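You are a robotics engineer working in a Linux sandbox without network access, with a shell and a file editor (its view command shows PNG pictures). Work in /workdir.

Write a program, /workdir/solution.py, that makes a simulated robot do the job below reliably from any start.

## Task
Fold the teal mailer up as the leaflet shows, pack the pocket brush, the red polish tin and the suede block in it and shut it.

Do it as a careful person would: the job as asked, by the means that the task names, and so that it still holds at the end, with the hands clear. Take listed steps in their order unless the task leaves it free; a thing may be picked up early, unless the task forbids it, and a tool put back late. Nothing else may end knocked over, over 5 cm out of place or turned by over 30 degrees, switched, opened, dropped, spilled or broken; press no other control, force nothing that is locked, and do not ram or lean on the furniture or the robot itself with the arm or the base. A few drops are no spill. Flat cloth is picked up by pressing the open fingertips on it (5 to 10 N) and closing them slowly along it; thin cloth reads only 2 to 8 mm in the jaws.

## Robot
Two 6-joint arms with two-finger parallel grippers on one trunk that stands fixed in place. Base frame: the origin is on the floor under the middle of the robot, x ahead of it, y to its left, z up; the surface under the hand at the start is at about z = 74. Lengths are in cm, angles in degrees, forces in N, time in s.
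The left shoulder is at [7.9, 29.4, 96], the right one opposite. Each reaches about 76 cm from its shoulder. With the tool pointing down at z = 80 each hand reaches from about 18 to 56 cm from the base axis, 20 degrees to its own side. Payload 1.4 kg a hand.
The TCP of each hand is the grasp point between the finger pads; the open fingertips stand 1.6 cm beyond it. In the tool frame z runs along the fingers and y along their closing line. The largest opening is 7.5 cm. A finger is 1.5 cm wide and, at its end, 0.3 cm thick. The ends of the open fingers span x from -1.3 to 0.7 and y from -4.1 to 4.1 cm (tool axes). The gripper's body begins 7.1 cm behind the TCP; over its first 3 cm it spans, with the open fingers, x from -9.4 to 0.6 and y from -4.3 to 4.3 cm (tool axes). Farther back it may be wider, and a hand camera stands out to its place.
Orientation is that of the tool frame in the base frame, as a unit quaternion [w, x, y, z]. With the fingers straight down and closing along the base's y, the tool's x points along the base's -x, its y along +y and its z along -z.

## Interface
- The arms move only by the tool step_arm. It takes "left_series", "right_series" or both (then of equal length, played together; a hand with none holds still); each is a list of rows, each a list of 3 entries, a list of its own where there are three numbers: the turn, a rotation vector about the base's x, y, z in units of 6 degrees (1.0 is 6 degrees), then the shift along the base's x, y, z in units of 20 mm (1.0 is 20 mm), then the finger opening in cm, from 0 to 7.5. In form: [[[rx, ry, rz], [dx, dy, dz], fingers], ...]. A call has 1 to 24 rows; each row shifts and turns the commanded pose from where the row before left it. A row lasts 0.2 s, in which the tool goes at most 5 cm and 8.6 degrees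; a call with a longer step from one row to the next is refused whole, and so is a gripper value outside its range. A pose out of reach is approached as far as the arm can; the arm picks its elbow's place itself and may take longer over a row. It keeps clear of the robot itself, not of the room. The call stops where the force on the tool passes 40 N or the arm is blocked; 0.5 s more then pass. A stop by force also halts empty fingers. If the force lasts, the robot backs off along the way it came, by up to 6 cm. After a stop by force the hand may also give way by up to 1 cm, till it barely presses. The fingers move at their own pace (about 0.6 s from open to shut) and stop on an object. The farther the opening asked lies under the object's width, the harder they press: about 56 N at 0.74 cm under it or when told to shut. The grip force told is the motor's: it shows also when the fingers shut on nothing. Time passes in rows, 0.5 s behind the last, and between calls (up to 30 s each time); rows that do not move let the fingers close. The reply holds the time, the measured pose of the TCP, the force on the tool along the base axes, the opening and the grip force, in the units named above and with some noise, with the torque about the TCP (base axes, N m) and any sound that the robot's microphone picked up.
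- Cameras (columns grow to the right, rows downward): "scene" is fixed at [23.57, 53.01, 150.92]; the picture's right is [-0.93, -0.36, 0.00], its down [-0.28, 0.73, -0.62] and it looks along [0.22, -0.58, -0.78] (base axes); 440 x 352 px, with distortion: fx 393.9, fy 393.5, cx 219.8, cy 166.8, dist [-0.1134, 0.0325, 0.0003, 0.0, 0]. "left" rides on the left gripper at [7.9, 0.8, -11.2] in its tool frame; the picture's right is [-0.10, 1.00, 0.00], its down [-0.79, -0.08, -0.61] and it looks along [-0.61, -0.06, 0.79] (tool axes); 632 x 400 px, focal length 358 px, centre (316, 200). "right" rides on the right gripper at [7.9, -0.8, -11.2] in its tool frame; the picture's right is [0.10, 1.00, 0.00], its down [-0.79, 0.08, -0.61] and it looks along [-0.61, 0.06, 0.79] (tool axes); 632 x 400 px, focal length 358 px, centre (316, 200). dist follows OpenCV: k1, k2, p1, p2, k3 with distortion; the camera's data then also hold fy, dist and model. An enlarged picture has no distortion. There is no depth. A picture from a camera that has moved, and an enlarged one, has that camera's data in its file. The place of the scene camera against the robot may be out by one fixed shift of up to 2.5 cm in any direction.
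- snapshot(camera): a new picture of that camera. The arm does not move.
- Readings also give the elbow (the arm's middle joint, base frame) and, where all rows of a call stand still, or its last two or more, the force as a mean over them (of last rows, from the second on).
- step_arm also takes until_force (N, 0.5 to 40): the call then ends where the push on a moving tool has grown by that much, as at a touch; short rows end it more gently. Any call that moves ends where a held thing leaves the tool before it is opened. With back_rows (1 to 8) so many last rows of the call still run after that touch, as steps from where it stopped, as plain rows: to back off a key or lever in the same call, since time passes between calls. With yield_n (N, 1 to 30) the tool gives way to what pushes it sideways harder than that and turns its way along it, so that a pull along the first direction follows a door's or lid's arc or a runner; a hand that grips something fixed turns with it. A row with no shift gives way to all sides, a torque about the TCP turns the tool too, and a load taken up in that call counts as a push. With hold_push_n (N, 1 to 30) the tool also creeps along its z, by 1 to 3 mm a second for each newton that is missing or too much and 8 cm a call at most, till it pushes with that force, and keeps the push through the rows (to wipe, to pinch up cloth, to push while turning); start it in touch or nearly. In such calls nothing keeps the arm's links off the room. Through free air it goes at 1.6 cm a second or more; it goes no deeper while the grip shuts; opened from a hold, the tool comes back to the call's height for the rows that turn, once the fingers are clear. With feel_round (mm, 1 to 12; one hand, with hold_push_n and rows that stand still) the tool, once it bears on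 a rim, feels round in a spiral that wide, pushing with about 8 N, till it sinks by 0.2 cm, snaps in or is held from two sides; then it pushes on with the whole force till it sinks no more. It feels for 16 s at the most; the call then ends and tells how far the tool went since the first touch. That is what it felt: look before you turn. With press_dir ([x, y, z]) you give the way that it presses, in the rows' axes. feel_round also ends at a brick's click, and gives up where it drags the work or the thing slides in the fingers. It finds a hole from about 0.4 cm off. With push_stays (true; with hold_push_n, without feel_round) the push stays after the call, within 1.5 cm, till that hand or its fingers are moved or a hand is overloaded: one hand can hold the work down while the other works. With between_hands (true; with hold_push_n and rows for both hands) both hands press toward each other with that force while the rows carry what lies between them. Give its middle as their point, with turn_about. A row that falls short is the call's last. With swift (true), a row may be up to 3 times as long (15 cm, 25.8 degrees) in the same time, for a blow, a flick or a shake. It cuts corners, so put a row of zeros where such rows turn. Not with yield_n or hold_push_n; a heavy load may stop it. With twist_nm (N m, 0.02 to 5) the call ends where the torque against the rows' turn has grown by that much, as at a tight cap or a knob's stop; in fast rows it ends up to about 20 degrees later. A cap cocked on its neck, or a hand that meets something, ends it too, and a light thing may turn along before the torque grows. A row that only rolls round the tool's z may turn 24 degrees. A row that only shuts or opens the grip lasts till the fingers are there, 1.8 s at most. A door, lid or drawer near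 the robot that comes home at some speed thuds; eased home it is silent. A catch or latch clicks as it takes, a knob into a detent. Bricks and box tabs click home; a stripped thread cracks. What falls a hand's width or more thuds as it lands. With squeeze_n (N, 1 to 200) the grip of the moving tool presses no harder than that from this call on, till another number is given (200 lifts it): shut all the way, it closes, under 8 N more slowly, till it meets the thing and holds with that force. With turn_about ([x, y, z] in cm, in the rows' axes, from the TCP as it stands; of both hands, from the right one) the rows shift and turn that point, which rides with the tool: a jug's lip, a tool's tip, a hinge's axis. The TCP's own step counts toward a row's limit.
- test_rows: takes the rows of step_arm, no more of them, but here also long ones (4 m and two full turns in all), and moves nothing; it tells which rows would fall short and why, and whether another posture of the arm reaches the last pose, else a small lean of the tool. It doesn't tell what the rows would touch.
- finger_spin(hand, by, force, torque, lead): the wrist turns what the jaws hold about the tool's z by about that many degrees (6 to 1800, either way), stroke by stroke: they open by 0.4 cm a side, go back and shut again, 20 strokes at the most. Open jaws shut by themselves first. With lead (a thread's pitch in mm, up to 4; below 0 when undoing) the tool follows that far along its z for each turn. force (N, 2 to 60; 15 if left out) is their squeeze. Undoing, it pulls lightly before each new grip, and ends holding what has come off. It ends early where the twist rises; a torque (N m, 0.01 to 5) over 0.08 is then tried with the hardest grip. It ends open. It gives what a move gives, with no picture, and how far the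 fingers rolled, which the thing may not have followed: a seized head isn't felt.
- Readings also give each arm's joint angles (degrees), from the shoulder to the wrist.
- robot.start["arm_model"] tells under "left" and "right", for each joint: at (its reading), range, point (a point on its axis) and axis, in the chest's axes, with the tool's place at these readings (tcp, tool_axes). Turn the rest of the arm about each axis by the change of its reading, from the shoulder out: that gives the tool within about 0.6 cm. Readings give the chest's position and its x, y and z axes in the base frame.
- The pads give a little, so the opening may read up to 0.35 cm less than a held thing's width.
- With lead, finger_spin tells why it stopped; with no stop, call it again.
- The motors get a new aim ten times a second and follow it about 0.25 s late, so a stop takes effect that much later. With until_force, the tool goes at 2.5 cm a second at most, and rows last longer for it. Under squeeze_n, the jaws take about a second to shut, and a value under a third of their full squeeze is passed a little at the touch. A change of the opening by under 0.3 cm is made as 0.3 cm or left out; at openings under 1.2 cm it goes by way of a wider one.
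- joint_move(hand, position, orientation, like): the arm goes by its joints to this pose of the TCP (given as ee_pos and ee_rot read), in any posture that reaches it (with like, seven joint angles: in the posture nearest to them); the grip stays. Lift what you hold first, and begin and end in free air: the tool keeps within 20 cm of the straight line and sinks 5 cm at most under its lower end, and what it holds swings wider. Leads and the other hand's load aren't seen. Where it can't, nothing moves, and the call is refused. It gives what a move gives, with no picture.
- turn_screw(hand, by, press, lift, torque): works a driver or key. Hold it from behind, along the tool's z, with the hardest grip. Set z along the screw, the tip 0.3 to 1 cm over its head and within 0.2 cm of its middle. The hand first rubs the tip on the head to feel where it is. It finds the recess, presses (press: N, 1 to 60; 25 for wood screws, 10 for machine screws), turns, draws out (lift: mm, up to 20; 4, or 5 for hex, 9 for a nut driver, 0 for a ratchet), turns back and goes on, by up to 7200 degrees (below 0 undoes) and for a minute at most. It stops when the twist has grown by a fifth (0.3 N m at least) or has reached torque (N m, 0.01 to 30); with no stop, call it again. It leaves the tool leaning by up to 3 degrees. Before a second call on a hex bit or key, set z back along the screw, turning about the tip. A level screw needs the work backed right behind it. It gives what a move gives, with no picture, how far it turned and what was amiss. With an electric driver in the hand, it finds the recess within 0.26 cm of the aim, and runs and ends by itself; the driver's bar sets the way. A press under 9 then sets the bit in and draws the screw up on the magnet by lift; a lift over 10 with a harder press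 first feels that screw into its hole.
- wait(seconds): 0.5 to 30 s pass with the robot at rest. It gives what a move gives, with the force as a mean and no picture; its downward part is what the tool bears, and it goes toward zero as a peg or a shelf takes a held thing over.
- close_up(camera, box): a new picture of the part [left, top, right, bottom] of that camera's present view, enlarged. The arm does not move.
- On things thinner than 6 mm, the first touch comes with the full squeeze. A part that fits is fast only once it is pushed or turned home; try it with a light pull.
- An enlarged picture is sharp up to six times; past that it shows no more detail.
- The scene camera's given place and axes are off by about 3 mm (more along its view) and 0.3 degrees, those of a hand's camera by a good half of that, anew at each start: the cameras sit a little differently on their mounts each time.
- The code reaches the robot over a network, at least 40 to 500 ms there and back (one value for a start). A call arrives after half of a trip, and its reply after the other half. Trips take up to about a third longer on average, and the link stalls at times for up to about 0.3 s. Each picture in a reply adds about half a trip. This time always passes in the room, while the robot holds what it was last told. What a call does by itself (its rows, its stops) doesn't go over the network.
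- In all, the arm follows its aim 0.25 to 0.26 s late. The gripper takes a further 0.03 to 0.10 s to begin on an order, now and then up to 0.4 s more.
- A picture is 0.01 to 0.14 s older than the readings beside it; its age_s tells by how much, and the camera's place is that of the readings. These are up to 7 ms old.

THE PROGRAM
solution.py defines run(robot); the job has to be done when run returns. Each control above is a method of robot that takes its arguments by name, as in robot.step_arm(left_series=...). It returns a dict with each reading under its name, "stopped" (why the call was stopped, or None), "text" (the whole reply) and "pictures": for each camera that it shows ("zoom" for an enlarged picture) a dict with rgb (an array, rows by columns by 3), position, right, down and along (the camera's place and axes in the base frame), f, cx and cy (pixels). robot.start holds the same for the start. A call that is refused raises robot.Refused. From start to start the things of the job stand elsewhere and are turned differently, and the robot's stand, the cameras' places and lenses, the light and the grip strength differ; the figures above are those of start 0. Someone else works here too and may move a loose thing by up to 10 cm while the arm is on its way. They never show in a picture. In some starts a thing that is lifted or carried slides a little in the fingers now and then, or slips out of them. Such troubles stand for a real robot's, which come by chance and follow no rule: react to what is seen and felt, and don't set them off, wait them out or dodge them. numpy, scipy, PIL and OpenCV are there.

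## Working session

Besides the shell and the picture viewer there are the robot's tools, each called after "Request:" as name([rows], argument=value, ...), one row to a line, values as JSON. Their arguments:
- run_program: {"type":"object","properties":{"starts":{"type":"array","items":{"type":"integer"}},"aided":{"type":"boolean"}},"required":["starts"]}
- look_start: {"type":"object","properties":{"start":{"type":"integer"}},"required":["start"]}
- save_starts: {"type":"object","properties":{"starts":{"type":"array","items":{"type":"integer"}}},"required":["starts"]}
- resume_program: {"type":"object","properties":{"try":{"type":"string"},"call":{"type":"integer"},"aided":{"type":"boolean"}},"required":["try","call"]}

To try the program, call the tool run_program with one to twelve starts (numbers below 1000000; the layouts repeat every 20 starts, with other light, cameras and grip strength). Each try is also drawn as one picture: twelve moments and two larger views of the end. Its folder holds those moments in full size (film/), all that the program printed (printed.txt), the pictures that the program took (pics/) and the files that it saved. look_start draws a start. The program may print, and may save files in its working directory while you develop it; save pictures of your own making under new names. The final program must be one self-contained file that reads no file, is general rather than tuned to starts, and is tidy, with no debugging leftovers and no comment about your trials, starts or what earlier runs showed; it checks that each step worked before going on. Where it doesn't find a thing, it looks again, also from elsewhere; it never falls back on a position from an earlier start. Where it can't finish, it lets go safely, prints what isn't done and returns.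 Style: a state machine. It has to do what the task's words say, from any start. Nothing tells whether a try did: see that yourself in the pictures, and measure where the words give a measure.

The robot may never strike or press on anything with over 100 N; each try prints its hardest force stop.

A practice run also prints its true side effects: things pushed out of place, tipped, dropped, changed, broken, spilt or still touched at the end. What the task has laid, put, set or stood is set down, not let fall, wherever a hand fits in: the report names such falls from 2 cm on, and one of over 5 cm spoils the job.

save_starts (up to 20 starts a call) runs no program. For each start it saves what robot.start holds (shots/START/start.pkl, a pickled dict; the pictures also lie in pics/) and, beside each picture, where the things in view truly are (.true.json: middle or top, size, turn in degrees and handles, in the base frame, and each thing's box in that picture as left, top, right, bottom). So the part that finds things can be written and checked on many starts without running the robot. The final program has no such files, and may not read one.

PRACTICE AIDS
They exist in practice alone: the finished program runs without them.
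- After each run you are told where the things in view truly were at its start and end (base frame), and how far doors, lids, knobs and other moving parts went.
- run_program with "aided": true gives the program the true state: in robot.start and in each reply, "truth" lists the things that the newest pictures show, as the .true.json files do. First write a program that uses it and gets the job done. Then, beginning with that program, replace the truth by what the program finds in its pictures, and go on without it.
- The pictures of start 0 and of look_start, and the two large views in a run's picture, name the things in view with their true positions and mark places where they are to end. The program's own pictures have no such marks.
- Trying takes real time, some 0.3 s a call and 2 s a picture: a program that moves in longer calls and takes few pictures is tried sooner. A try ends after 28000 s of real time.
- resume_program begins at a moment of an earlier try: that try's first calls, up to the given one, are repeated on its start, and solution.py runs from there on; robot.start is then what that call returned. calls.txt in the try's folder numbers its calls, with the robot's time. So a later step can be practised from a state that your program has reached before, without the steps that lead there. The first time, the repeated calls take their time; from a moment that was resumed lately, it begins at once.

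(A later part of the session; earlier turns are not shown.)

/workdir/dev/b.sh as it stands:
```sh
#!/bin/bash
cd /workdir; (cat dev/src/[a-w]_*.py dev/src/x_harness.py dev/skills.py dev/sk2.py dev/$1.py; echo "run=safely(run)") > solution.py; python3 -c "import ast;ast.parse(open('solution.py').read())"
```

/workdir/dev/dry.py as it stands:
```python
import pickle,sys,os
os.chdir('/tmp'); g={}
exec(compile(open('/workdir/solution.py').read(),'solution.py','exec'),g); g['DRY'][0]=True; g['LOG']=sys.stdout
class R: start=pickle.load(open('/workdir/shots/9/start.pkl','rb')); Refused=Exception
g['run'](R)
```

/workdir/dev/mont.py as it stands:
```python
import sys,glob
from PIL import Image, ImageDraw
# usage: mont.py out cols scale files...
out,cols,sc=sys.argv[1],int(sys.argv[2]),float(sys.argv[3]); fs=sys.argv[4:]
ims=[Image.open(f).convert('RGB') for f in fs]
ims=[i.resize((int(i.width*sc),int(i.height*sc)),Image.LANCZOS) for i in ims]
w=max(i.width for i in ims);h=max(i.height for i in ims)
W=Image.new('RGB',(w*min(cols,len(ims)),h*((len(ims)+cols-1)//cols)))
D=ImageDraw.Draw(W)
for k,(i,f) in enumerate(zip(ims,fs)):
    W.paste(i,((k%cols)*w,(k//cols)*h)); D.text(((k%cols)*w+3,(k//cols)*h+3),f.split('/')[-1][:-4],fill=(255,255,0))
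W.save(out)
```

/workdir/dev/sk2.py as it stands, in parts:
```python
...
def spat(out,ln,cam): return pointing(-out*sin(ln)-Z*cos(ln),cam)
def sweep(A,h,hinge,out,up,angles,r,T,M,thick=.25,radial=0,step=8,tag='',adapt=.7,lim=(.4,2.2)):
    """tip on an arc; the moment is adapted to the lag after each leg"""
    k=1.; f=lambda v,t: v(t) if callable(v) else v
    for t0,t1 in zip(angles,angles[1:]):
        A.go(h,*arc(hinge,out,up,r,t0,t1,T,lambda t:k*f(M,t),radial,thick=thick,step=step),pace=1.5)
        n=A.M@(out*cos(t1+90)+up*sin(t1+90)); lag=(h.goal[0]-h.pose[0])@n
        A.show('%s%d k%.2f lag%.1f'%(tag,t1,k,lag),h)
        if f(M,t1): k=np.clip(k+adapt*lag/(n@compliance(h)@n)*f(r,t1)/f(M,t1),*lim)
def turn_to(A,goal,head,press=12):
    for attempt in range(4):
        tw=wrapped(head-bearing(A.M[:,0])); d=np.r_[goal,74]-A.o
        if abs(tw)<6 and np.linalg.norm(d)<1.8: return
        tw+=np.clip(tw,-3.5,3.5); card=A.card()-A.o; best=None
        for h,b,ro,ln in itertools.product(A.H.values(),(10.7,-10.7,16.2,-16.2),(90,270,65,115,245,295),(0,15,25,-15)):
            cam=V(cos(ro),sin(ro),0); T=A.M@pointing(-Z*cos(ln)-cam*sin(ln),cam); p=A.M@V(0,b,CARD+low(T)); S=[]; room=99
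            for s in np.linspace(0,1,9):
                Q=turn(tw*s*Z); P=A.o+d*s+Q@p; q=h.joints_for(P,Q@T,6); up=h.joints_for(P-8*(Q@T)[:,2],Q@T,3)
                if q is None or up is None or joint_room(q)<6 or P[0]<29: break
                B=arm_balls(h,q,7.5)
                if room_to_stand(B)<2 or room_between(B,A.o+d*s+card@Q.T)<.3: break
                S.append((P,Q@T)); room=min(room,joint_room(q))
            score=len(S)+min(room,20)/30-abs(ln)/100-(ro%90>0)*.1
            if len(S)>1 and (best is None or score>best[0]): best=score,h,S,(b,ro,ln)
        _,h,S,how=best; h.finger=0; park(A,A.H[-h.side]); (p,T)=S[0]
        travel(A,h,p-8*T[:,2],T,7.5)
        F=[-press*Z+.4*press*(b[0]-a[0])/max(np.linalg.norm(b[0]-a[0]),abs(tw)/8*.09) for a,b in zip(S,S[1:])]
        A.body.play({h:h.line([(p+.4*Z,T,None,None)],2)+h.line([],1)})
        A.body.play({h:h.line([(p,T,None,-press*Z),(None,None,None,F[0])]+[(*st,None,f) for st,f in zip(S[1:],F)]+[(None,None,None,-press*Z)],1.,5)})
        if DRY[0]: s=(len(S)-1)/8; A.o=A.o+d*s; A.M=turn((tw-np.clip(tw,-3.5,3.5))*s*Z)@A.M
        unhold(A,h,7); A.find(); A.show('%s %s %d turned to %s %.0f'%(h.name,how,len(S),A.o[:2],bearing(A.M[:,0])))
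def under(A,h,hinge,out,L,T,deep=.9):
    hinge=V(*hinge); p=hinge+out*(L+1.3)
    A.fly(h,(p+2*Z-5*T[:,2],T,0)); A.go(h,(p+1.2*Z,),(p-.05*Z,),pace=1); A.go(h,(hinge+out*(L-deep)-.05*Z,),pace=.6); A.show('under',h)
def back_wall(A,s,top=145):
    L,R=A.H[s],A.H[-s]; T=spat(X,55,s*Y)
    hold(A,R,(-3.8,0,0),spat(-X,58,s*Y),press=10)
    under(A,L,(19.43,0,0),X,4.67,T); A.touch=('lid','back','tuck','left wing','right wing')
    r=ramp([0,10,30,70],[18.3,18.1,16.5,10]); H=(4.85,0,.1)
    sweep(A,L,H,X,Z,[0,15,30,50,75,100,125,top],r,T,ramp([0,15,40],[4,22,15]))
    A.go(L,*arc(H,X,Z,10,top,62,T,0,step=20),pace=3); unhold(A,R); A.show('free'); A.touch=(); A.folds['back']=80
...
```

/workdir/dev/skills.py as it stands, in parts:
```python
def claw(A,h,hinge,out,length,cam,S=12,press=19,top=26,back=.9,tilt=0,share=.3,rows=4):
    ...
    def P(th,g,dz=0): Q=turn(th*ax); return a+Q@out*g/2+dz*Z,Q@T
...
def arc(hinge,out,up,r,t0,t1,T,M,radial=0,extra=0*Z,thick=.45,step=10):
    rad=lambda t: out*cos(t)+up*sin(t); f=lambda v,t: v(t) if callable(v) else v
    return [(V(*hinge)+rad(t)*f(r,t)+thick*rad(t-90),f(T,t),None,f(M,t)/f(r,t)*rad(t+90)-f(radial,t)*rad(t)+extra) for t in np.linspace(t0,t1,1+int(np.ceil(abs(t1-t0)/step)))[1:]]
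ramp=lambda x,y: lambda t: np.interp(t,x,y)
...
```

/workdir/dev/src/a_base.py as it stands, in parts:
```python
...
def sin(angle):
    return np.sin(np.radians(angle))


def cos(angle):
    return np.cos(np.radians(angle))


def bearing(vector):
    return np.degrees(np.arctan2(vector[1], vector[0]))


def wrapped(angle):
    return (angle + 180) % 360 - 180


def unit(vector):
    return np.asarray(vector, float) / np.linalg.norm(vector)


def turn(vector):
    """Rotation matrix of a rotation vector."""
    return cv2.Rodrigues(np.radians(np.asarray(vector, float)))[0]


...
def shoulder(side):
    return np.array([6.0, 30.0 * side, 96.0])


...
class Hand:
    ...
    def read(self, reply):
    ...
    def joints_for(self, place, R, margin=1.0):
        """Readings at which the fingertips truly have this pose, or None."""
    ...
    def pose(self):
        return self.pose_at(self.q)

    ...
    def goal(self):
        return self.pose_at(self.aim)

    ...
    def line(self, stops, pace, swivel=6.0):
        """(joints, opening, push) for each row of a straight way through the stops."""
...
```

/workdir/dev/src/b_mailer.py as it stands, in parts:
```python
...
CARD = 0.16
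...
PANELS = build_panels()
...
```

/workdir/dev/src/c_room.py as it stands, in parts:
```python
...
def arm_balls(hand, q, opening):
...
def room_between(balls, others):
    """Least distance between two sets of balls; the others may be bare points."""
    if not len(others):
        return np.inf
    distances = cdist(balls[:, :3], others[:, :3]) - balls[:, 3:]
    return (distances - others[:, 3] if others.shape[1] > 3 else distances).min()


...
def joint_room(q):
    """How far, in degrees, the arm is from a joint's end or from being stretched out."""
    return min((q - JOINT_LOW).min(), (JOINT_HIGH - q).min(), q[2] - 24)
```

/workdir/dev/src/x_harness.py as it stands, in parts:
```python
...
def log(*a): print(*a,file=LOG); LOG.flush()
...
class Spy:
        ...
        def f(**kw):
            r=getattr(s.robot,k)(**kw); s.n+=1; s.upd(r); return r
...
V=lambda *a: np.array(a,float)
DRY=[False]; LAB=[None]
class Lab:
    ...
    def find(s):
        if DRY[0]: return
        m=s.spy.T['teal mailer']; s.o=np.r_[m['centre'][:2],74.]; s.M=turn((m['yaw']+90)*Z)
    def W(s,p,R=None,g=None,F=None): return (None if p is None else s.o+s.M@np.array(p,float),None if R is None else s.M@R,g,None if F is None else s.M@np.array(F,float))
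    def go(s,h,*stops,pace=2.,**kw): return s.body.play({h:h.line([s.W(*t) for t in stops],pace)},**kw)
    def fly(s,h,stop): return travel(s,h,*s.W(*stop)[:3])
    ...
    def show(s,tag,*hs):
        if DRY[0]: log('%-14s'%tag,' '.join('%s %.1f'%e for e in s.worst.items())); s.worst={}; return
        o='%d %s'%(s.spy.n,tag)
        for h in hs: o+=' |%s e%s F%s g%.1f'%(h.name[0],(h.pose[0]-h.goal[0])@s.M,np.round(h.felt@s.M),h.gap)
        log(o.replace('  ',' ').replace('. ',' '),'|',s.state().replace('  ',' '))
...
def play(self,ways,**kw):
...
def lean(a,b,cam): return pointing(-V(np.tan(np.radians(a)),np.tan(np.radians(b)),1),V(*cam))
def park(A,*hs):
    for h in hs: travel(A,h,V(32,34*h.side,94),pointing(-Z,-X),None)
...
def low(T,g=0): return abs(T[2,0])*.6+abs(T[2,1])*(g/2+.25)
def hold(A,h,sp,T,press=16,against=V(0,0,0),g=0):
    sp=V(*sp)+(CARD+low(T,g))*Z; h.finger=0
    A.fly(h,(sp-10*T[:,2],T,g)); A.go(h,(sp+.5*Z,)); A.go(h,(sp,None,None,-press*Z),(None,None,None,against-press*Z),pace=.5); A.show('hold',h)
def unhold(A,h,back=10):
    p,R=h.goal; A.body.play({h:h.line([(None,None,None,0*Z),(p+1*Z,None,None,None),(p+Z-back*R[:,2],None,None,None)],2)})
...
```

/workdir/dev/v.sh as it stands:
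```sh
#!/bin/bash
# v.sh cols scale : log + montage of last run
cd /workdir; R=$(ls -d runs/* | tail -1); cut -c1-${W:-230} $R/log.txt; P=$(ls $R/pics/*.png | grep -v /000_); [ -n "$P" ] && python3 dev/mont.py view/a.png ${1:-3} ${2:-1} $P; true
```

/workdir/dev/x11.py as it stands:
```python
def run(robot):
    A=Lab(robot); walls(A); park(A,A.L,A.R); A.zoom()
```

Request:
run_program(starts=[9], aided=true)

```text
start 9: the program ran to its end; ended at 202 s after 85 calls; force stops 0; side effects: none; picture: runs/044_start9/film.png
truly, at the start (base frame, cm): teal mailer middle [41.1, -4.5, 74.1], turned -112.0 degrees; pocket brush middle [53.4, 19.4, 75.0], turned -10.0 degrees; teal mailer inside top [41.5, -4.6, 74.2], turned -112.0 degrees; red polish tin middle [65.1, -39.6, 74.9], turned 12.0 degrees; suede block middle [43.8, -28.6, 74.9], turned 52.0 degrees; teal mailer front wall middle [34.3, -1.7, 74.1], turned to 0.0 degrees (shut 90.0, open 0.0); teal mailer right inner wall middle [34.9, -19.5, 74.1], turned to -0.0 degrees (shut 90.0, open 0.0); teal mailer left front ear middle [38.2, 7.5, 74.1], turned to -0.0 degrees (shut 90.0, open 0.0); teal mailer right wall top middle [36.0, -17.0, 74.1], turned to -0.0 degrees (shut 90.0, open 0.0); teal mailer right outer wall middle [37.0, -14.4, 74.1], turned to -0.0 degrees (shut 90.0, open 0.0); teal mailer right front ear middle [30.6, -10.9, 74.1], turned to -0.0 degrees (shut 90.0, open 0.0); teal mailer right back ear middle [44.1, -16.4, 74.1], turned to 0.0 degrees (shut 90.0, open 0.0); teal mailer left outer wall middle [45.2, 5.4, 74.1], turned to -0.0 degrees (shut 90.0, open 0.0); teal mailer left wall top middle [46.3, 8.0, 74.1], turned to -0.0 degrees (shut 90.0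, open 0.0); teal mailer right lid wing middle [51.4, -18.6, 74.1], turned to 0.0 degrees (shut 90.0, open 0.0); teal mailer left inner wall middle [47.3, 10.6, 74.1], turned to -0.0 degrees (shut 90.0, open 0.0)
truly, at the end (base frame, cm): teal mailer middle [38.4, 0.5, 74.1], turned -95.0 degrees; pocket brush middle [53.4, 19.4, 75.0], turned -10.0 degrees; teal mailer inside top [38.8, 0.5, 74.2], turned -95.0 degrees; red polish tin middle [65.1, -39.6, 74.9], turned 12.0 degrees; suede block middle [43.7, -27.5, 74.9], turned 50.0 degrees; teal mailer left inner wall middle [39.8, 16.8, 74.1], turned to 0.1 degrees (shut 90.0, open 0.0); teal mailer right inner wall middle [36.9, -15.7, 74.1], turned to -0.0 degrees (shut 90.0, open 0.0); teal mailer left front ear middle [33.6, 10.9, 76.4], turned to -6.9 degrees (shut 90.0, open 0.0); teal mailer left wall top middle [39.6, 14.0, 74.1], turned to -0.1 degrees (shut 90.0, open 0.0); teal mailer right wall top middle [37.1, -12.9, 74.1], turned to 0.0 degrees (shut 90.0, open 0.0); teal mailer right front ear middle [31.8, -8.8, 76.4], turned to -6.2 degrees (shut 90.0, open 0.0); teal mailer left outer wall middle [39.3, 11.2, 74.1], turned to -0.0 degrees (shut 90.0, open 0.0); teal mailer right outer wall middle [37.4, -10.1, 74.1], turned to 0.0 degrees (shut 90.0, open 0.0); teal mailer right lid wing middle [48.8, -9.6, 79.7], turned to 0.1 degrees (shut 90.0, open 0.0); teal mailer right back ear middle [44.7, -10.0, 74.5], turned to 0.0 degrees (shut 90.0, open 0.0); teal mailer left back ear middle [46.5, 9.8, 74.5], turned to 0.1 degrees (shut 90.0, open 0.0)
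truly, parts that move: teal mailer front wall turns from 90 (shut) to 0 (open) degrees: 0 at the start, 0 to 147.3 on the way, 76.4 at the end; teal mailer right inner wall turns from 90 (shut) to 0 (open) degrees: -0 at the start, -0 to -0 on the way, -0 at the end; teal mailer left front ear turns from 90 (shut) to 0 (open) degrees: -0 at the start, -18.6 to 0.1 on the way, -6.9 at the end; teal mailer right wall top turns from 90 (shut) to 0 (open) degrees: -0 at the start, -0 to -0 on the way, 0 at the end; teal mailer right outer wall turns from 90 (shut) to 0 (open) degrees: -0 at the start, -0 to 0.2 on the way, 0 at the end; teal mailer right front ear turns from 90 (shut) to 0 (open) degrees: -0 at the start, -18.6 to -0 on the way, -6.2 at the end; teal mailer right back ear turns from 90 (shut) to 0 (open) degrees: 0 at the start, 0 to 0.1 on the way, 0 at the end; teal mailer left outer wall turns from 90 (shut) to 0 (open) degrees: -0 at the start, -0 to -0 on the way, -0 at the end
```

```bash
cd /workdir; dev/v.sh 2 1
```

```text
6 right (10.7, 270, 15) 9 turned to [35.8 1.6] -83 | M [0. 0. 0.1] y0 t0 
11 left (10.7, 270, 15) 9 turned to [35.7 1.9] -85 | M [0. 0. 0.1] y0 t0 
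16 left (10.7, 270, 15) 9 turned to [35.6 2.1] -86 | M [0. 0. 0.1] y0 t0 
21 left (10.7, 270, 15) 9 turned to [35.6 2.1] -86 | M [0. 0. 0.1] y0 t0 
26 claw d6.06 6.29 5.25 | M [-0.2 0.  0.1] y0 t0 FW=8
27 let go | M [-0.2 0.  0.1] y0 t0 FW=8
32 claw d5.57 5.77 4.51 | M [ 0.2 -0.  0.1] y0 t0 TF=10
33 let go | M [ 0.1 -0.  0.1] y0 t0 TF=10
36 hold |l e[-0.1 -0 -0.2] F[ 1 -0 -11.] g0.0 | M [0. 0. 0.1] y0 t0 FW=8 TF=10
39 under |r e[0.4 0.1 0.5] F[-4 1 -3.] g0.0 | M [0. 0. 0.1] y0 t0 FW=8 TF=12
40 15 k1.00 lag-0.2 |r e[ 0.1 -0  0.2] F[-2 -0 1.] g0.0 | M [0. 0. 0.1] y0 t0 BW=8 FW=8 L=8 TF=16
41 30 k0.76 lag0.0 |r e[-0 -0 -0.] F[-1 -0 1.] g0.0 | M [0. 0. 0.1] y0 t0 BW=18 FW=8 L=14 TF=16
42 50 k0.79 lag-0.2 |r e[0.1 0 0.4] F[-3 1 -1.] g0.0 | M [0. 0. 0.1] y0 t0 BW=22 FW=8 L=43 TF=12
43 75 k0.46 lag-0.2 |r e[-0.1 -0.2 0.5] F[-2 1 -1.] g0.0 | M [0. 0. 0.1] y0 t0 BW=28 FW=8 L=77 TF=12
44 100 k0.40 lag0.0 |r e[ 0.1 -0.1 -0.2] F[-2 0 -1.] g0.0 | M [0. 0. 0.1] y0 t0 BW=33 FW=8 L=97 TF=12
45 125 k0.54 lag-0.1 |r e[-0 -0.2 -0.1] F[-2 1 -1.] g0.0 | M [0. 0. 0.1] y0 t0 BW=28 FW=8 L=120 TF=12
46 145 k0.40 lag-0.2 |r e[-0.2 -0.2 -0.1] F[-0 1 -0.] g0.0 | M [0. 0. 0.1] y0 t0 BW=25 FW=8 L=137 TF=12
48 free | M [0. 0. 0.1] y0 t0 BW=13 FW=8 L=81 TF=12
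52 hold |r e[ 0.1 -0.5 -0.3] F[ -0  1 -18.] g0.0 | M [0. 0. 0.1] y0 t0 BW=13 FW=8 L=70
55 under |l e[-0.7 0.2 0.3] F[ 7 1 -4.] g0.0 | M [0. 0. 0.1] y0 t0 BW=13 FW=9 L=70
56 25 k1.00 lag-0.5 |l e[ 0 -0.1 0.5] F[4 1 1.] g0.0 | M [0. 0. 0.1] y0 t0 BW=13 FW=34 L=70
57 50 k0.80 lag-0.2 |l e[ 0.1 -0.1 0.2] F[ 3 -0 0.] g0.0 | M [0. 0. 0.1] y0 t0 BW=13 FW=53 L=70
58 80 k0.70 lag0.1 |l e[-0.1 -0.2 -0.1] F[ 4 0 -1.] g0.0 | M [0. 0. 0.1] y0 t0 BW=13 FW=79 L=70
59 110 k0.79 lag-0.1 |l e[ 0.1 -0.2 -0.1] F[ 3 1 -1.] g0.0 | M [0. 0. 0.1] y0 t0 BW=13 FW=113 L=70
60 135 k0.61 lag-0.0 |l e[-0.1 -0.1 -0.1] F[ 3 0 -2.] g0.0 | M [0. 0. 0.1] y0 t0 BW=13 FW=136 L=70
61 160 k0.55 lag0.8 |l e[-0.6 -0.1 0.6] F[ 8 1 -7.] g0.0 | M [0. 0. 0.1] y0 t0 BW=13 FW=147 LFE=-19 L=70 RFE=-19
63 free | M [0. 0. 0.1] y0 t0 BW=13 FW=77 LFE=-6 L=70 RFE=-6 TF=12
71 left (16.2, 245, 15) 9 turned to [37.1 1.7] -65 | M [0. 0. 0.1] y0 t0 BW=11 FW=77 LFE=-6 L=66 RFE=-6
77 left (16.2, 245, 15) 9 turned to [37.3 1.3] -37 | M [0. 0. 0.1] y0 t0 BW=11 FW=76 LFE=-7 L=65 RFE=-6 TF=12
82 left (16.2, 245, 0) 9 turned to [38.4 0.5] -5 | M [0. 0. 0.1] y0 t0 BW=10 FW=76 LFE=-7 L=63 RFE=-6 TF=12
```

```bash
cd /workdir
python3 - <<'E'
s=open('dev/sk2.py').read()
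a=s.index('def turn_to'); b=s.index('def under')
s=s[:a]+'''SPOTS=[(0,0),(0,5),(7.5,0),(7.5,6),(-7.5,3),(-7.5,6.5),(7,10),(-7,10),(0,10.7),(0,16.2),(13,0),(13,6),(15.5,9),(18,4)]
SPOTS=[V(a,b*k,0) for a,b in SPOTS for k in ((1,-1) if b else (1,))]
def presses(A,h,poses):
    card=(A.card()-A.o)@A.M; out=[]
    for p,ro,ln in itertools.product(SPOTS,range(0,360,45),(18,36)):
        if len(card) and abs(p[0])>4: continue
        cam=V(cos(ro),sin(ro),0); T=spat(cam,ln,cam); p=p+(CARD+low(T))*Z; S=[(o+M@p,M@T) for o,M in poses]
        if any(P[0]<29 or unit(shoulder(h.side)-P)@R[:,0]<-.1 for P,R in S): continue
        qs=[h.joints_for(*st,6) for st in S+[(P-7*R[:,2],R) for P,R in (S[0],S[-1])]]
        if any(q is None or joint_room(q)<6 for q in qs): continue
        B=[arm_balls(h,q,0) for q in qs[:len(S)]]
        if min(map(room_to_stand,B))>2 and min(room_between(b,o+card@M.T) for b,(o,M) in zip(B,poses))>.8: out.append((p,T,B,ln,ro))
    return out
def turn_to(A,goal,head,press=10):
    for attempt in range(4):
        tw=wrapped(head-bearing(A.M[:,0])); d=np.r_[goal,74]-A.o; t0=time.time()
        if abs(tw)<5 and np.linalg.norm(d)<1.5: return
        for share in (1,.6,.3):
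            at=lambda s:(A.o+d*s*share,turn(tw*s*share*Z)@A.M)
            pairs=sorted(itertools.product(*[presses(A,h,[at(s) for s in np.linspace(0,1,4)]) for h in (A.L,A.R)]),key=lambda e:-min(np.linalg.norm(e[0][0]-e[1][0]),24)+(e[0][3]+e[1][3])/12)
            pair=next((e for e in pairs if np.linalg.norm(e[0][0]-e[1][0])>12 and all(room_between(*bb)>3 for bb in zip(e[0][2],e[1][2]))),None)
            if pair: break
        dt=time.time()-t0; park(A,A.R)
        for h,(p,T,*_) in zip((A.L,A.R),pair): h.finger=0; A.fly(h,(p-7*T[:,2],T,0))
        n=int(max(abs(tw)/4,np.linalg.norm(d))*share)+2; W={}
        for h,(p,T,*_) in zip((A.L,A.R),pair): W[h]=h.line([A.W(p+.5*Z,T)],2)
        A.body.play(W)
        for h,(p,T,*_) in zip((A.L,A.R),pair):
            S=[(o+M@p,M@T) for o,M in map(at,np.linspace(0,1,n+1))]; F=[-press*Z+.4*press*(b[0]-a[0])/max(.2,np.linalg.norm(b[0]-a[0])) for a,b in zip(S,S[1:])]
            W[h]=[(h.joints_for(*S[0]),0,-press*k*Z) for k in (.3,.6,1,1)]+[(h.joints_for(*st),0,f) for st,f in zip(S,F[:1]+F)]+[(h.joints_for(*S[-1]),0,-press*k*Z) for k in (1,.5,0)]
        A.body.play(W)
        if DRY[0]: A.o,A.M=at(1)
        A.body.play({h:h.line([(h.goal[0]+Z,None,None,None),(h.goal[0]+Z-6*h.goal[1][:,2],None,None,None)],2) for h in W}); A.find()
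        A.show('%.1fs %s %s turned to %s %.0f'%(dt,share,[(*e[0][:2].tolist(),*e[3:]) for e in pair],A.o[:2],bearing(A.M[:,0])))
'''+s[b:]
s=s[:s.index('def back_wall')]+'''def see_saw(A,s,top=48):
    L,R=A.H[s],A.H[-s]; T=spat(-X,55,s*Y); H=(4.85,-2.5*s,.1)
    hold(A,L,(7,0,0),spat(X,40,s*Y),press=14)
    under(A,R,(-4.85,-2.5*s,0),-X,5.16,T,deep=.7); A.touch=tuple(PANELS)
    sweep(A,R,H,-X,Z,[0,15,30,top],ramp([0,15],[14.1,13.8]),T,ramp([0,15,30],[4,20,12]),adapt=.4)
    A.go(R,*arc(H,-X,Z,13.9,top,10,T,0,step=15),((-12,-2.5*s,2.5),),pace=2); unhold(A,L); A.show('free'); A.touch=()
def back_wall(A,s,top=141):
    L,R=A.H[s],A.H[-s]; T=spat(X,55,s*Y); Th=spat(-X,58,s*Y)
    park(A,L); A.fly(R,(V(-3.8,0,4)-6*Th[:,2],Th,0)); A.go(R,((-3.3,0,4),),((-3.8,0,.7),),pace=1); A.go(R,((-3.8,0,.45),None,None,-10*Z)); A.show('hold',R)
    A.touch=('lid','back','tuck','left wing','right wing'); A.find()
    A.fly(L,((26,0,3),T,0)); A.go(L,((21.5,0,2),))
    r=ramp([0,50,100],[17,17,10]); H=(4.85,0,.1)
    sweep(A,L,H,X,Z,[10,30,50,75,100,125,top],r,T,ramp([15,40],[0,11]),adapt=.3)
    A.go(L,*arc(H,X,Z,10,top,55,T,0,step=20),pace=3); unhold(A,R); A.show('free'); A.touch=(); A.folds['back']=73
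def front_wall(A,s,top=138):
    L,R=A.H[s],A.H[-s]; T=spat(-X,55,s*Y); H=(-4.85,-2.5*s,.1)
    hold(A,L,(1.5,-s,0),lean(-3,22*s,s*Y),press=15)
    under(A,R,H,-X,5.16,T,deep=.7); A.touch=('front',)
    sweep(A,R,H,-X,Z,[3,25,50,80,110,top],ramp([0,50],[4.3,4.]),T,11)
    A.go(R,*arc(H,-X,Z,4.3,top,60,T,0,step=20),((-10,-2.5*s,6),),pace=2); unhold(A,L); A.show('free'); A.touch=(); A.folds['front']=73
def walls(A,s=-1):
    L,R=A.H[s],A.H[-s]
    turn_to(A,[35.5,-4*s],92*s)
    park(A,L); claw(A,R,(-4.85,-2.5*s,0),-X,5.16,s*Y,tilt=0,top=25); A.find()
    see_saw(A,s); A.find()
    back_wall(A,s); A.find(); front_wall(A,s); A.find()
    turn_to(A,[38,0],0)
'''
open('dev/sk2.py','w').write(s)
E
dev/b.sh x11; time python3 dev/dry.py 2>&1 | cut -c1-170 | grep -v lag
```

```text
0.2s 1 [(-7.5, 3.0, 18, 180), (18.0, 4.0, 18, 225)] turned to [35.5  4. ] -92 hands 7.0 stand 3.0 table 8.2 card 99.0 joint 8.1 lead -8.1
claw d6.06 5.26 5.06 hands 13.0 stand 9.6 table 7.3 card 99.0 joint 16.7 lead -5.2
let go         hands 28.4 stand 9.6 table 7.4 card 99.0 joint 16.8 lead -4.5
hold           hands 11.9 stand 6.5 table 4.3 card 99.0 joint 25.5 lead -5.8
under          hands 15.7 stand 10.3 table 1.5 card 99.0 joint 29.0 lead -0.0
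free           hands 14.8 stand 6.5 table 3.6 card 99.0 joint 29.0 lead -4.6
hold           hands 28.1 stand 7.6 table 1.5 card 99.0 joint 20.9 lead -4.0
free           hands 6.1 stand 6.5 table 1.5 card 99.0 joint 26.0 lead -3.0
hold           hands 8.9 stand 1.6 table 7.4 card 2.2 joint 13.9 lead -5.9
under          hands 9.8 stand 9.3 table 1.6 card 14.5 joint 28.2 lead -0.0
free           hands 3.0 stand 2.0 table 5.1 card 2.2 joint 29.0 lead -4.7
0.1s 1 [(0.0, 16.2, 18, 180), (0.0, 0.0, 18, 270)] turned to [38.  0.] 0 hands 2.3 stand 2.0 table 8.2 card -2.0 joint 11.2 lead -5.4
real	0m2.509s
user	0m2.530s
sys	0m0.076s
```

Request:
run_program(starts=[9], aided=true)

```text
start 9: the program ran to its end; ended at 270 s after 102 calls; force stops 0; side effects: none; picture: runs/045_start9/film.png
truly, at the start (base frame, cm): teal mailer middle [41.1, -4.5, 74.1], turned -112.0 degrees; pocket brush middle [53.4, 19.4, 75.0], turned -10.0 degrees; teal mailer inside top [41.5, -4.6, 74.2], turned -112.0 degrees; red polish tin middle [65.1, -39.6, 74.9], turned 12.0 degrees; suede block middle [43.8, -28.6, 74.9], turned 52.0 degrees; teal mailer front wall middle [34.3, -1.7, 74.1], turned to 0.0 degrees (shut 90.0, open 0.0); teal mailer right inner wall middle [34.9, -19.5, 74.1], turned to -0.0 degrees (shut 90.0, open 0.0); teal mailer left front ear middle [38.2, 7.5, 74.1], turned to -0.0 degrees (shut 90.0, open 0.0); teal mailer right wall top middle [36.0, -17.0, 74.1], turned to -0.0 degrees (shut 90.0, open 0.0); teal mailer right outer wall middle [37.0, -14.4, 74.1], turned to -0.0 degrees (shut 90.0, open 0.0); teal mailer right front ear middle [30.6, -10.9, 74.1], turned to -0.0 degrees (shut 90.0, open 0.0); teal mailer right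 back ear middle [44.1, -16.4, 74.1], turned to 0.0 degrees (shut 90.0, open 0.0); teal mailer left outer wall middle [45.2, 5.4, 74.1], turned to -0.0 degrees (shut 90.0, open 0.0); teal mailer left wall top middle [46.3, 8.0, 74.1], turned to -0.0 degrees (shut 90.0, open 0.0); teal mailer right lid wing middle [51.4, -18.6, 74.1], turned to 0.0 degrees (shut 90.0, open 0.0); teal mailer left inner wall middle [47.3, 10.6, 74.1], turned to -0.0 degrees (shut 90.0, open 0.0)
truly, at the end (base frame, cm): teal mailer middle [38.4, 0.1, 74.1], turned -120.0 degrees; pocket brush middle [53.4, 19.4, 75.0], turned -10.0 degrees; teal mailer inside top [38.7, -0.1, 74.2], turned -120.0 degrees; red polish tin middle [65.1, -39.6, 74.9], turned 12.0 degrees; suede block middle [43.8, -28.6, 74.9], turned 52.0 degrees; teal mailer right lid wing middle [43.4, -13.3, 82.1], turned to 0.1 degrees (shut 90.0, open 0.0); teal mailer right inner wall middle [30.3, -14.0, 74.1], turned to 0.0 degrees (shut 90.0, open 0.0); teal mailer left front ear middle [38.4, 11.6, 76.4], turned to -1.2 degrees (shut 90.0, open 0.0); teal mailer right back ear middle [39.0, -11.7, 76.0], turned to -0.7 degrees (shut 90.0, open 0.0); teal mailer right wall top middle [31.7, -11.6, 74.1], turned to 0.0 degrees (shut 90.0, open 0.0); teal mailer left inner wall middle [46.5, 14.2, 74.1], turned to 0.1 degrees (shut 90.0, open 0.0); teal mailer right outer wall middle [33.1, -9.2, 74.1], turned to 0.0 degrees (shut 90.0, open 0.0); teal mailer left wall top middle [45.1, 11.8, 74.1], turned to -0.1 degrees (shut 90.0, open 0.0); teal mailer tuck flap middle [51.5, -7.4, 87.6], turned to 1.3 degrees (shut 90.0, open 0.0); teal mailer right front ear middle [28.5, -5.7, 76.4], turned to -1.2 degrees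 (shut 90.0, open 0.0); teal mailer left outer wall middle [43.7, 9.4, 74.1], turned to 0.0 degrees (shut 90.0, open 0.0)
truly, parts that move: teal mailer front wall turns from 90 (shut) to 0 (open) degrees: 0 at the start, 0 to 138.6 on the way, 70.1 at the end; teal mailer right inner wall turns from 90 (shut) to 0 (open) degrees: -0 at the start, -0 to -0 on the way, 0 at the end; teal mailer left front ear turns from 90 (shut) to 0 (open) degrees: -0 at the start, -1.7 to -0 on the way, -1.2 at the end; teal mailer right wall top turns from 90 (shut) to 0 (open) degrees: -0 at the start, -0 to -0 on the way, 0 at the end; teal mailer right outer wall turns from 90 (shut) to 0 (open) degrees: -0 at the start, -0 to 0.1 on the way, 0 at the end; teal mailer right front ear turns from 90 (shut) to 0 (open) degrees: -0 at the start, -1.7 to -0 on the way, -1.2 at the end; teal mailer right back ear turns from 90 (shut) to 0 (open) degrees: 0 at the start, -0.7 to 0.1 on the way, -0.7 at the end; teal mailer left outer wall turns from 90 (shut) to 0 (open) degrees: -0 at the start, -0 to 0.5 on the way, 0 at the end
```

```bash
cd /workdir; dev/v.sh 2 1
```

```text
8 0.3s 1 [(-7.5, 3.0, 18, 180), (18.0, 4.0, 18, 225)] turned to [36.8 1.4] -71 | M [0. 0. 0.1] y0 t0 
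14 0.4s 1 [(-7.5, 3.0, 18, 180), (18.0, 4.0, 18, 225)] turned to [35.7 3.1] -84 | M [0. 0. 0.1] y0 t0 
20 0.4s 1 [(-7.5, 3.0, 18, 180), (18.0, 4.0, 18, 0)] turned to [35.6 3.5] -87 | M [0. 0. 0.1] y0 t0 
26 0.4s 1 [(-7.5, 3.0, 18, 180), (18.0, 4.0, 18, 0)] turned to [35.6 3.6] -88 | M [0. 0. 0.1] y0 t0 
31 claw d6.06 6.18 5.07 | M [-0.1 0.  0.1] y0 t0 FW=9
32 let go | M [-0.1 0.  0.1] y0 t0 FW=9
35 hold |r e[ 0.2 -0 -0.5] F[ -1  1 -13.] g0.0 | M [0. 0. 0.1] y0 t0 FW=9
38 under |l e[-0.4 0.2 0.4] F[ 4 -0 -4.] g0.0 | M [0. 0. 0.1] y0 t0 FW=10
39 15 k1.00 lag-0.2 |l e[-0.1 -0  0.2] F[ 2 -1 0.] g0.0 | M [ 0.1 -0.  1. ] y0 t11 BW=11 FW=18
40 30 k0.90 lag0.2 |l e[-0.2 -0.1 -0.1] F[ 1 -1 -0.] g0.0 | M [ 0.4 -0.  2. ] y0 t24 BW=24 FW=19
41 48 k1.09 lag0.0 |l e[-0 -0.2 0 ] F[1 0 0.] g0.0 | M [ 1.2 -0.  3.4] y0 t43 BW=42 FW=19
43 free | M [ 0.1 -0.  1.4] y0 t16 BW=16 FW=12
47 hold |l e[-0.1 0 -0.2] F[-0 1 -9.] g0.0 | M [-0.1 0.  0.1] y0 t0 BW=14 FW=11
50 30 k1.00 lag-0.1 |r e[-0.1 -0.1 0 ] F[ 0 -1 1.] g0.0 | M [0. 0. 0.1] y0 t0 BW=28 FW=11 L=5
51 50 k0.87 lag0.1 |r e[ 0.1 -0 -0.1] F[-2 -0 -1.] g0.0 | M [0. 0. 0.1] y0 t0 BW=43 FW=11 L=9 TF=2
52 75 k0.97 lag-0.1 |r e[-0.1 -0.2 0.1] F[-2 0 -2.] g0.0 | M [0. 0. 0.1] y0 t0 BW=68 FW=11 L=10
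53 100 k0.80 lag0.1 |r e[ 0.2 -0.3 -0.3] F[-4 1 -1.] g0.0 | M [0. 0. 0.1] y0 t0 BW=94 FW=11 L=7
54 125 k1.02 lag-0.1 |r e[ 0.1 -0.2 -0.2] F[-3 1 -1.] g0.0 | M [0. 0. 0.1] y0 t0 BW=120 FW=11 L=7
55 141 k0.85 lag-0.1 |r e[ 0.1 -0.2 -0.2] F[-2 0 -2.] g0.0 | M [0. 0. 0.1] y0 t0 BW=138 FW=11 L=6
57 free | M [0. 0. 0.1] y0 t0 BW=66 FW=11
61 hold |r e[-0.2 -0.5 -0.3] F[ 0  2 -20.] g0.0 | M [0. 0. 0.1] y0 t0 BW=66 FW=11
64 under |l e[-0.2 0.3 0.3] F[ 4 0 -3.] g0.0 | M [0. 0. 0.1] y0 t0 BW=66 FW=12
65 25 k1.00 lag-0.4 |l e[0 0.2 0.4] F[ 2 -1 0.] g0.0 | M [0. 0. 0.1] y0 t0 BW=66 FW=33
66 50 k0.79 lag0.1 |l e[-0.1 0.2 0.1] F[ 4 -0 -0.] g0.0 | M [0. 0. 0.1] y0 t0 BW=66 FW=50
67 80 k0.83 lag-0.1 |l e[0.1 0.1 0 ] F[ 2 -1 -0.] g0.0 | M [0. 0. 0.1] y0 t0 BW=66 FW=83
68 110 k0.78 lag0.0 |l e[-0 -0.1 -0 ] F[ 3 0 -2.] g0.0 | M [0. 0. 0.1] y0 t0 BW=66 FW=112
69 138 k0.82 lag0.1 |l e[-0.2 -0.1 -0.1] F[ 4 1 -3.] g0.0 | M [0. 0. 0.1] y0 t0 BW=66 FW=139 LFE=-2 RFE=-2
71 free | M [0. 0. 0.1] y0 t0 BW=66 FW=71
78 0.1s 1 [(0.0, 16.2, 18, 180), (0.0, 0.0, 18, 270)] turned to [37.2 1.2] -73 | M [0. 0. 0.1] y0 t0 BW=46 FW=70
85 0.1s 1 [(0.0, 16.2, 18, 180), (0.0, 0.0, 18, 225)] turned to [37.4 1 ] -67 | M [0. 0. 0.1] y0 t0 BW=48 FW=70
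92 0.1s 1 [(0.0, 16.2, 18, 180), (0.0, 0.0, 18, 225)] turned to [37.3 0.8] -61 | M [0. 0. 0.1] y0 t0 BW=49 FW=70
99 0.1s 1 [(0.0, 16.2, 18, 135), (0.0, -5.0, 18, 270)] turned to [38.4 0.1] -30 | M [0. 0. 0.1] y0 t0 BW=53 FW=70
```

```bash
cd /workdir; python3 - <<'E'
s=open('dev/sk2.py').read()
s=s.replace("        A.body.play(W)\n        if DRY[0]: A.o,A.M=at(1)","        for i in range(0,n+8,4): A.body.play({h:w[i:i+4] for h,w in W.items()}); A.show(i,A.L,A.R)\n        if DRY[0]: A.o,A.M=at(1)").replace("range(4):\n        tw","range(1):\n        tw")
open('dev/sk3.py','w').write(s[s.index('def turn_to'):s.index('def under')]+'''
def run(robot):
    A=Lab(robot); turn_to(A,[35.5,4],-92)
''')
E
dev/b.sh sk3
```

```text
(no output)
```

Request:
run_program(starts=[9], aided=true)

```text
start 9: the program ran to its end; ended at 23 s after 13 calls; force stops 0; side effects: none; picture: runs/046_start9/film.png
truly, at the start (base frame, cm): teal mailer middle [41.1, -4.5, 74.1], turned -112.0 degrees; pocket brush middle [53.4, 19.4, 75.0], turned -10.0 degrees; teal mailer inside top [41.5, -4.6, 74.2], turned -112.0 degrees; red polish tin middle [65.1, -39.6, 74.9], turned 12.0 degrees; suede block middle [43.8, -28.6, 74.9], turned 52.0 degrees; teal mailer front wall middle [34.3, -1.7, 74.1], turned to 0.0 degrees (shut 90.0, open 0.0); teal mailer right inner wall middle [34.9, -19.5, 74.1], turned to -0.0 degrees (shut 90.0, open 0.0); teal mailer left front ear middle [38.2, 7.5, 74.1], turned to -0.0 degrees (shut 90.0, open 0.0); teal mailer right wall top middle [36.0, -17.0, 74.1], turned to -0.0 degrees (shut 90.0, open 0.0); teal mailer right outer wall middle [37.0, -14.4, 74.1], turned to -0.0 degrees (shut 90.0, open 0.0); teal mailer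 right front ear middle [30.6, -10.9, 74.1], turned to -0.0 degrees (shut 90.0, open 0.0); teal mailer right back ear middle [44.1, -16.4, 74.1], turned to 0.0 degrees (shut 90.0, open 0.0); teal mailer left outer wall middle [45.2, 5.4, 74.1], turned to -0.0 degrees (shut 90.0, open 0.0); teal mailer left wall top middle [46.3, 8.0, 74.1], turned to -0.0 degrees (shut 90.0, open 0.0); teal mailer right lid wing middle [51.4, -18.6, 74.1], turned to 0.0 degrees (shut 90.0, open 0.0); teal mailer left inner wall middle [47.3, 10.6, 74.1], turned to -0.0 degrees (shut 90.0, open 0.0)
truly, at the end (base frame, cm): teal mailer middle [36.3, 1.3, 74.1], turned -163.0 degrees; pocket brush middle [53.4, 19.4, 75.0], turned -10.0 degrees; teal mailer inside top [36.4, 1.0, 74.2], turned -163.0 degrees; red polish tin middle [65.1, -39.6, 74.9], turned 12.0 degrees; suede block middle [43.8, -28.6, 74.9], turned 52.0 degrees; teal mailer lid middle [40.7, -12.8, 74.1], turned to 0.0 degrees (shut 90.0, open 0.0); teal mailer left front ear middle [43.5, 11.3, 74.1], turned to 0.0 degrees (shut 90.0, open 0.0); teal mailer right lid wing middle [32.0, -15.6, 74.1], turned to 0.1 degrees (shut 90.0, open 0.0); teal mailer front wall middle [34.0, 8.4, 74.1], turned to 0.0 degrees (shut 90.0, open 0.0); teal mailer back wall middle [38.5, -5.8, 74.1], turned to -0.0 degrees (shut 90.0, open 0.0); teal mailer tuck flap middle [42.8, -19.5, 74.1], turned to 0.1 degrees (shut 90.0, open 0.0); teal mailer right back ear middle [29.0, -8.6, 74.1], turned to 0.1 degrees (shut 90.0, open 0.0); teal mailer left outer wall middle [46.5, 4.6, 74.1], turned to 0.0 degrees (shut 90.0, open 0.0); teal mailer left lid wing middle [49.5, -10.1, 74.1], turned to 0.1 degrees (shut 90.0, open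 0.0); teal mailer left wall top middle [49.2, 5.4, 74.1], turned to 0.0 degrees (shut 90.0, open 0.0); teal mailer left back ear middle [47.9, -2.6, 74.1], turned to 0.1 degrees (shut 90.0, open 0.0)
truly, parts that move: teal mailer front wall turns from 90 (shut) to 0 (open) degrees: 0 at the start, 0 to 0 on the way, 0 at the end; teal mailer right inner wall turns from 90 (shut) to 0 (open) degrees: -0 at the start, -0 to -0 on the way, -0 at the end; teal mailer left front ear turns from 90 (shut) to 0 (open) degrees: -0 at the start, -0 to -0 on the way, 0 at the end; teal mailer right wall top turns from 90 (shut) to 0 (open) degrees: -0 at the start, -0 to -0 on the way, -0 at the end; teal mailer right outer wall turns from 90 (shut) to 0 (open) degrees: -0 at the start, -0 to -0 on the way, -0 at the end; teal mailer right front ear turns from 90 (shut) to 0 (open) degrees: -0 at the start, -0 to -0 on the way, 0 at the end; teal mailer right back ear turns from 90 (shut) to 0 (open) degrees: 0 at the start, 0 to 0.1 on the way, 0.1 at the end; teal mailer left outer wall turns from 90 (shut) to 0 (open) degrees: -0 at the start, -0 to -0 on the way, 0 at the end
```

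```bash
cd /workdir; dev/v.sh 2 1
```

```text
6 0 |l e[-0.5 0.3 -0.1] F[ 1 -1 -14.] g0.0 |r e[-0.6 -0.1 -0.2] F[ 1  1 -12.] g0.0 | M [0. 0. 0.1] y0 t0 
7 4 |l e[-0.1 -0.4 -0 ] F[-1 5 -8.] g0.0 |r e[-1.7 -1.3 -1.9] F[-0 -4 -6.] g0.0 | M [-0.5 0.4 0.1] y-5 t0 
8 8 |l e[-0.1 -0.3 0 ] F[-1 5 -7.] g0.0 |r e[ 0  0.4 -0.2] F[-2 -4 -9.] g0.0 | M [-2.  1.4 0.1] y-16 t0 
9 12 |l e[-0.2 -0.1 0 ] F[-1 4 -6.] g0.0 |r e[-0.2 0.4 -0.2] F[ -3 -3 -10.] g0.0 | M [-3.6 2.3 0.1] y-29 t0 
10 16 |l e[-0.3 -0.4 0 ] F[ 1  5 -11.] g0.0 |r e[ 0.3 0.4 -0.2] F[-4 -2 -8.] g0.0 | M [-5.1 2.8 0.1] y-40 t0 
11 20 |l e[-0.5 -0.4 -0 ] F[ 2  4 -12.] g0.0 |r e[ 0.5 0.3 -0.1] F[-5 -2 -8.] g0.0 | M [-6.6 3.6 0.1] y-50 t0 
12 24 |l e[-0.4 -0.6 0.1] F[ 1 1 -3.] g0.0 |r e[0.8 0.1 0.1] F[-1 -0 2.] g0.0 | M [-6.7 3.5 0.1] y-50 t0 
13 0.3s 1 [(-7.5, 3.0, 18, 180), (18.0, 4.0, 18, 225)] turned to [36.3 1.3] -73 | M [0. 0. 0.1] y0 t0 
```

```bash
cd /workdir; cat > dev/x12.py <<'E'
def run(robot):
    A=Lab(robot); h=A.R; park(A,A.L); sg=1
    for sp,ln,press,pace in (((0,0),0,10,.5),((0,0),0,10,2),((0,0),0,4,1),((0,0),0,20,1),((0,0),20,10,1),((0,0),20,10,1),((0,-10.7),0,10,1),((0,-10.7),0,10,1),((7.5,-5),20,10,1),((7.5,-5),20,10,1)):
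        T=spat(-Y,ln,-Y); p=V(*sp,CARD+low(T)); A.fly(h,(p+2*Z,T,0)); A.go(h,(p+.4*Z,),(p,None,None,-press*Z),(None,None,None,-press*Z),pace=.5)
        d=sg*unit(V(-1,1,0))*8; sg=-sg; F=-press*Z+.45*press*d/8; p0=h.pose[0]; o0=A.o+A.M@p
        A.body.play({h:h.line([(None,None,None,F),(h.goal[0]+d,None,None,F)],pace)}); f=h.felt; p1=h.pose[0]
        unhold(A,h,1); y=bearing(A.M[:,0]); A.find(); log(sp,ln,press,pace,'hand %.1f card %.1f turn %.0f  F/N %.2f N %.1f'%((p1-p0)@d/8,(A.o+A.M@p-o0)@d/8,bearing(A.M[:,0])-y,-f@d/8/f[2],f[2]))
E
dev/b.sh x12
```

```text
(no output)
```

Request:
run_program(starts=[9], aided=true)

```text
start 9: the program ran to its end; ended at 96 s after 42 calls; force stops 0; side effects: none; picture: runs/047_start9/film.png
truly, at the start (base frame, cm): teal mailer middle [41.1, -4.5, 74.1], turned -112.0 degrees; pocket brush middle [53.4, 19.4, 75.0], turned -10.0 degrees; teal mailer inside top [41.5, -4.6, 74.2], turned -112.0 degrees; red polish tin middle [65.1, -39.6, 74.9], turned 12.0 degrees; suede block middle [43.8, -28.6, 74.9], turned 52.0 degrees; teal mailer front wall middle [34.3, -1.7, 74.1], turned to 0.0 degrees (shut 90.0, open 0.0); teal mailer right inner wall middle [34.9, -19.5, 74.1], turned to -0.0 degrees (shut 90.0, open 0.0); teal mailer left front ear middle [38.2, 7.5, 74.1], turned to -0.0 degrees (shut 90.0, open 0.0); teal mailer right wall top middle [36.0, -17.0, 74.1], turned to -0.0 degrees (shut 90.0, open 0.0); teal mailer right outer wall middle [37.0, -14.4, 74.1], turned to -0.0 degrees (shut 90.0, open 0.0); teal mailer right front ear middle [30.6, -10.9, 74.1], turned to -0.0 degrees (shut 90.0, open 0.0); teal mailer right back ear middle [44.1, -16.4, 74.1], turned to 0.0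 degrees (shut 90.0, open 0.0); teal mailer left outer wall middle [45.2, 5.4, 74.1], turned to -0.0 degrees (shut 90.0, open 0.0); teal mailer left wall top middle [46.3, 8.0, 74.1], turned to -0.0 degrees (shut 90.0, open 0.0); teal mailer right lid wing middle [51.4, -18.6, 74.1], turned to 0.0 degrees (shut 90.0, open 0.0); teal mailer left inner wall middle [47.3, 10.6, 74.1], turned to -0.0 degrees (shut 90.0, open 0.0)
truly, at the end (base frame, cm): teal mailer middle [47.8, -7.6, 74.1], turned -122.0 degrees; pocket brush middle [53.4, 19.4, 75.0], turned -10.0 degrees; teal mailer inside top [48.1, -7.8, 74.2], turned -122.0 degrees; red polish tin middle [65.1, -39.6, 74.9], turned 12.0 degrees; suede block middle [43.9, -28.8, 74.9], turned 52.0 degrees; teal mailer right back ear middle [48.7, -19.9, 74.1], turned to 0.1 degrees (shut 90.0, open 0.0); teal mailer back wall middle [54.1, -11.6, 74.1], turned to -0.0 degrees (shut 90.0, open 0.0); teal mailer right outer wall middle [42.1, -16.7, 74.1], turned to 0.0 degrees (shut 90.0, open 0.0); teal mailer right lid wing middle [55.5, -23.3, 74.1], turned to 0.0 degrees (shut 90.0, open 0.0); teal mailer right wall top middle [40.6, -19.1, 74.1], turned to 0.2 degrees (shut 90.0, open 0.0); teal mailer lid middle [60.3, -15.5, 74.1], turned to 0.0 degrees (shut 90.0, open 0.0); teal mailer right inner wall middle [39.1, -21.4, 74.1], turned to 0.1 degrees (shut 90.0, open 0.0); teal mailer right front ear middle [36.4, -12.1, 74.1], turned to 0.0 degrees (shut 90.0, open 0.0); teal mailer front wall middle [41.5, -3.7, 74.1], turned to 0.2 degrees (shut 90.0, open 0.0); teal mailer left back ear middle [59.3, -3.1, 74.1], turned to 0.1 degrees (shut 90.0, open 0.0); teal mailer tuck flap middle [66.2, -19.3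, 74.1], turned to 0.0 degrees (shut 90.0, open 0.0)
truly, parts that move: teal mailer front wall turns from 90 (shut) to 0 (open) degrees: 0 at the start, 0 to 0.2 on the way, 0.2 at the end; teal mailer right inner wall turns from 90 (shut) to 0 (open) degrees: -0 at the start, -0 to 0.1 on the way, 0.1 at the end; teal mailer left front ear turns from 90 (shut) to 0 (open) degrees: -0 at the start, -0 to 0.2 on the way, 0.2 at the end; teal mailer right wall top turns from 90 (shut) to 0 (open) degrees: -0 at the start, -0 to 0.2 on the way, 0.2 at the end; teal mailer right outer wall turns from 90 (shut) to 0 (open) degrees: -0 at the start, -0 to -0 on the way, 0 at the end; teal mailer right front ear turns from 90 (shut) to 0 (open) degrees: -0 at the start, -0 to -0 on the way, 0 at the end; teal mailer right back ear turns from 90 (shut) to 0 (open) degrees: 0 at the start, 0 to 0.1 on the way, 0.1 at the end; teal mailer left outer wall turns from 90 (shut) to 0 (open) degrees: -0 at the start, -0 to -0 on the way, 0 at the end
```

```bash
cd /workdir; dev/v.sh 2 1
```

```text
(0, 0) 0 10 0.5 hand 7.6 card 5.9 turn -1  F/N 0.54 N -9.2
(0, 0) 0 10 2 hand 8.1 card 6.2 turn 1  F/N 0.60 N -8.4
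(0, 0) 0 4 1 hand 8.0 card 3.0 turn 0  F/N 0.45 N -4.6
(0, 0) 0 20 1 hand 8.2 card 7.1 turn -1  F/N 0.47 N -19.5
(0, 0) 20 10 1 hand 7.3 card 5.8 turn -2  F/N 0.54 N -10.0
(0, 0) 20 10 1 hand 7.6 card 6.2 turn 2  F/N 0.49 N -10.5
(0, -10.7) 0 10 1 hand 8.8 card 8.5 turn 3  F/N 0.35 N -9.4
(0, -10.7) 0 10 1 hand 9.6 card 9.1 turn -7  F/N 0.28 N -9.7
(7.5, -5) 20 10 1 hand 8.9 card 8.4 turn 1  F/N 0.31 N -10.0
(7.5, -5) 20 10 1 hand 9.6 card 9.0 turn -6  F/N 0.31 N -7.9
```

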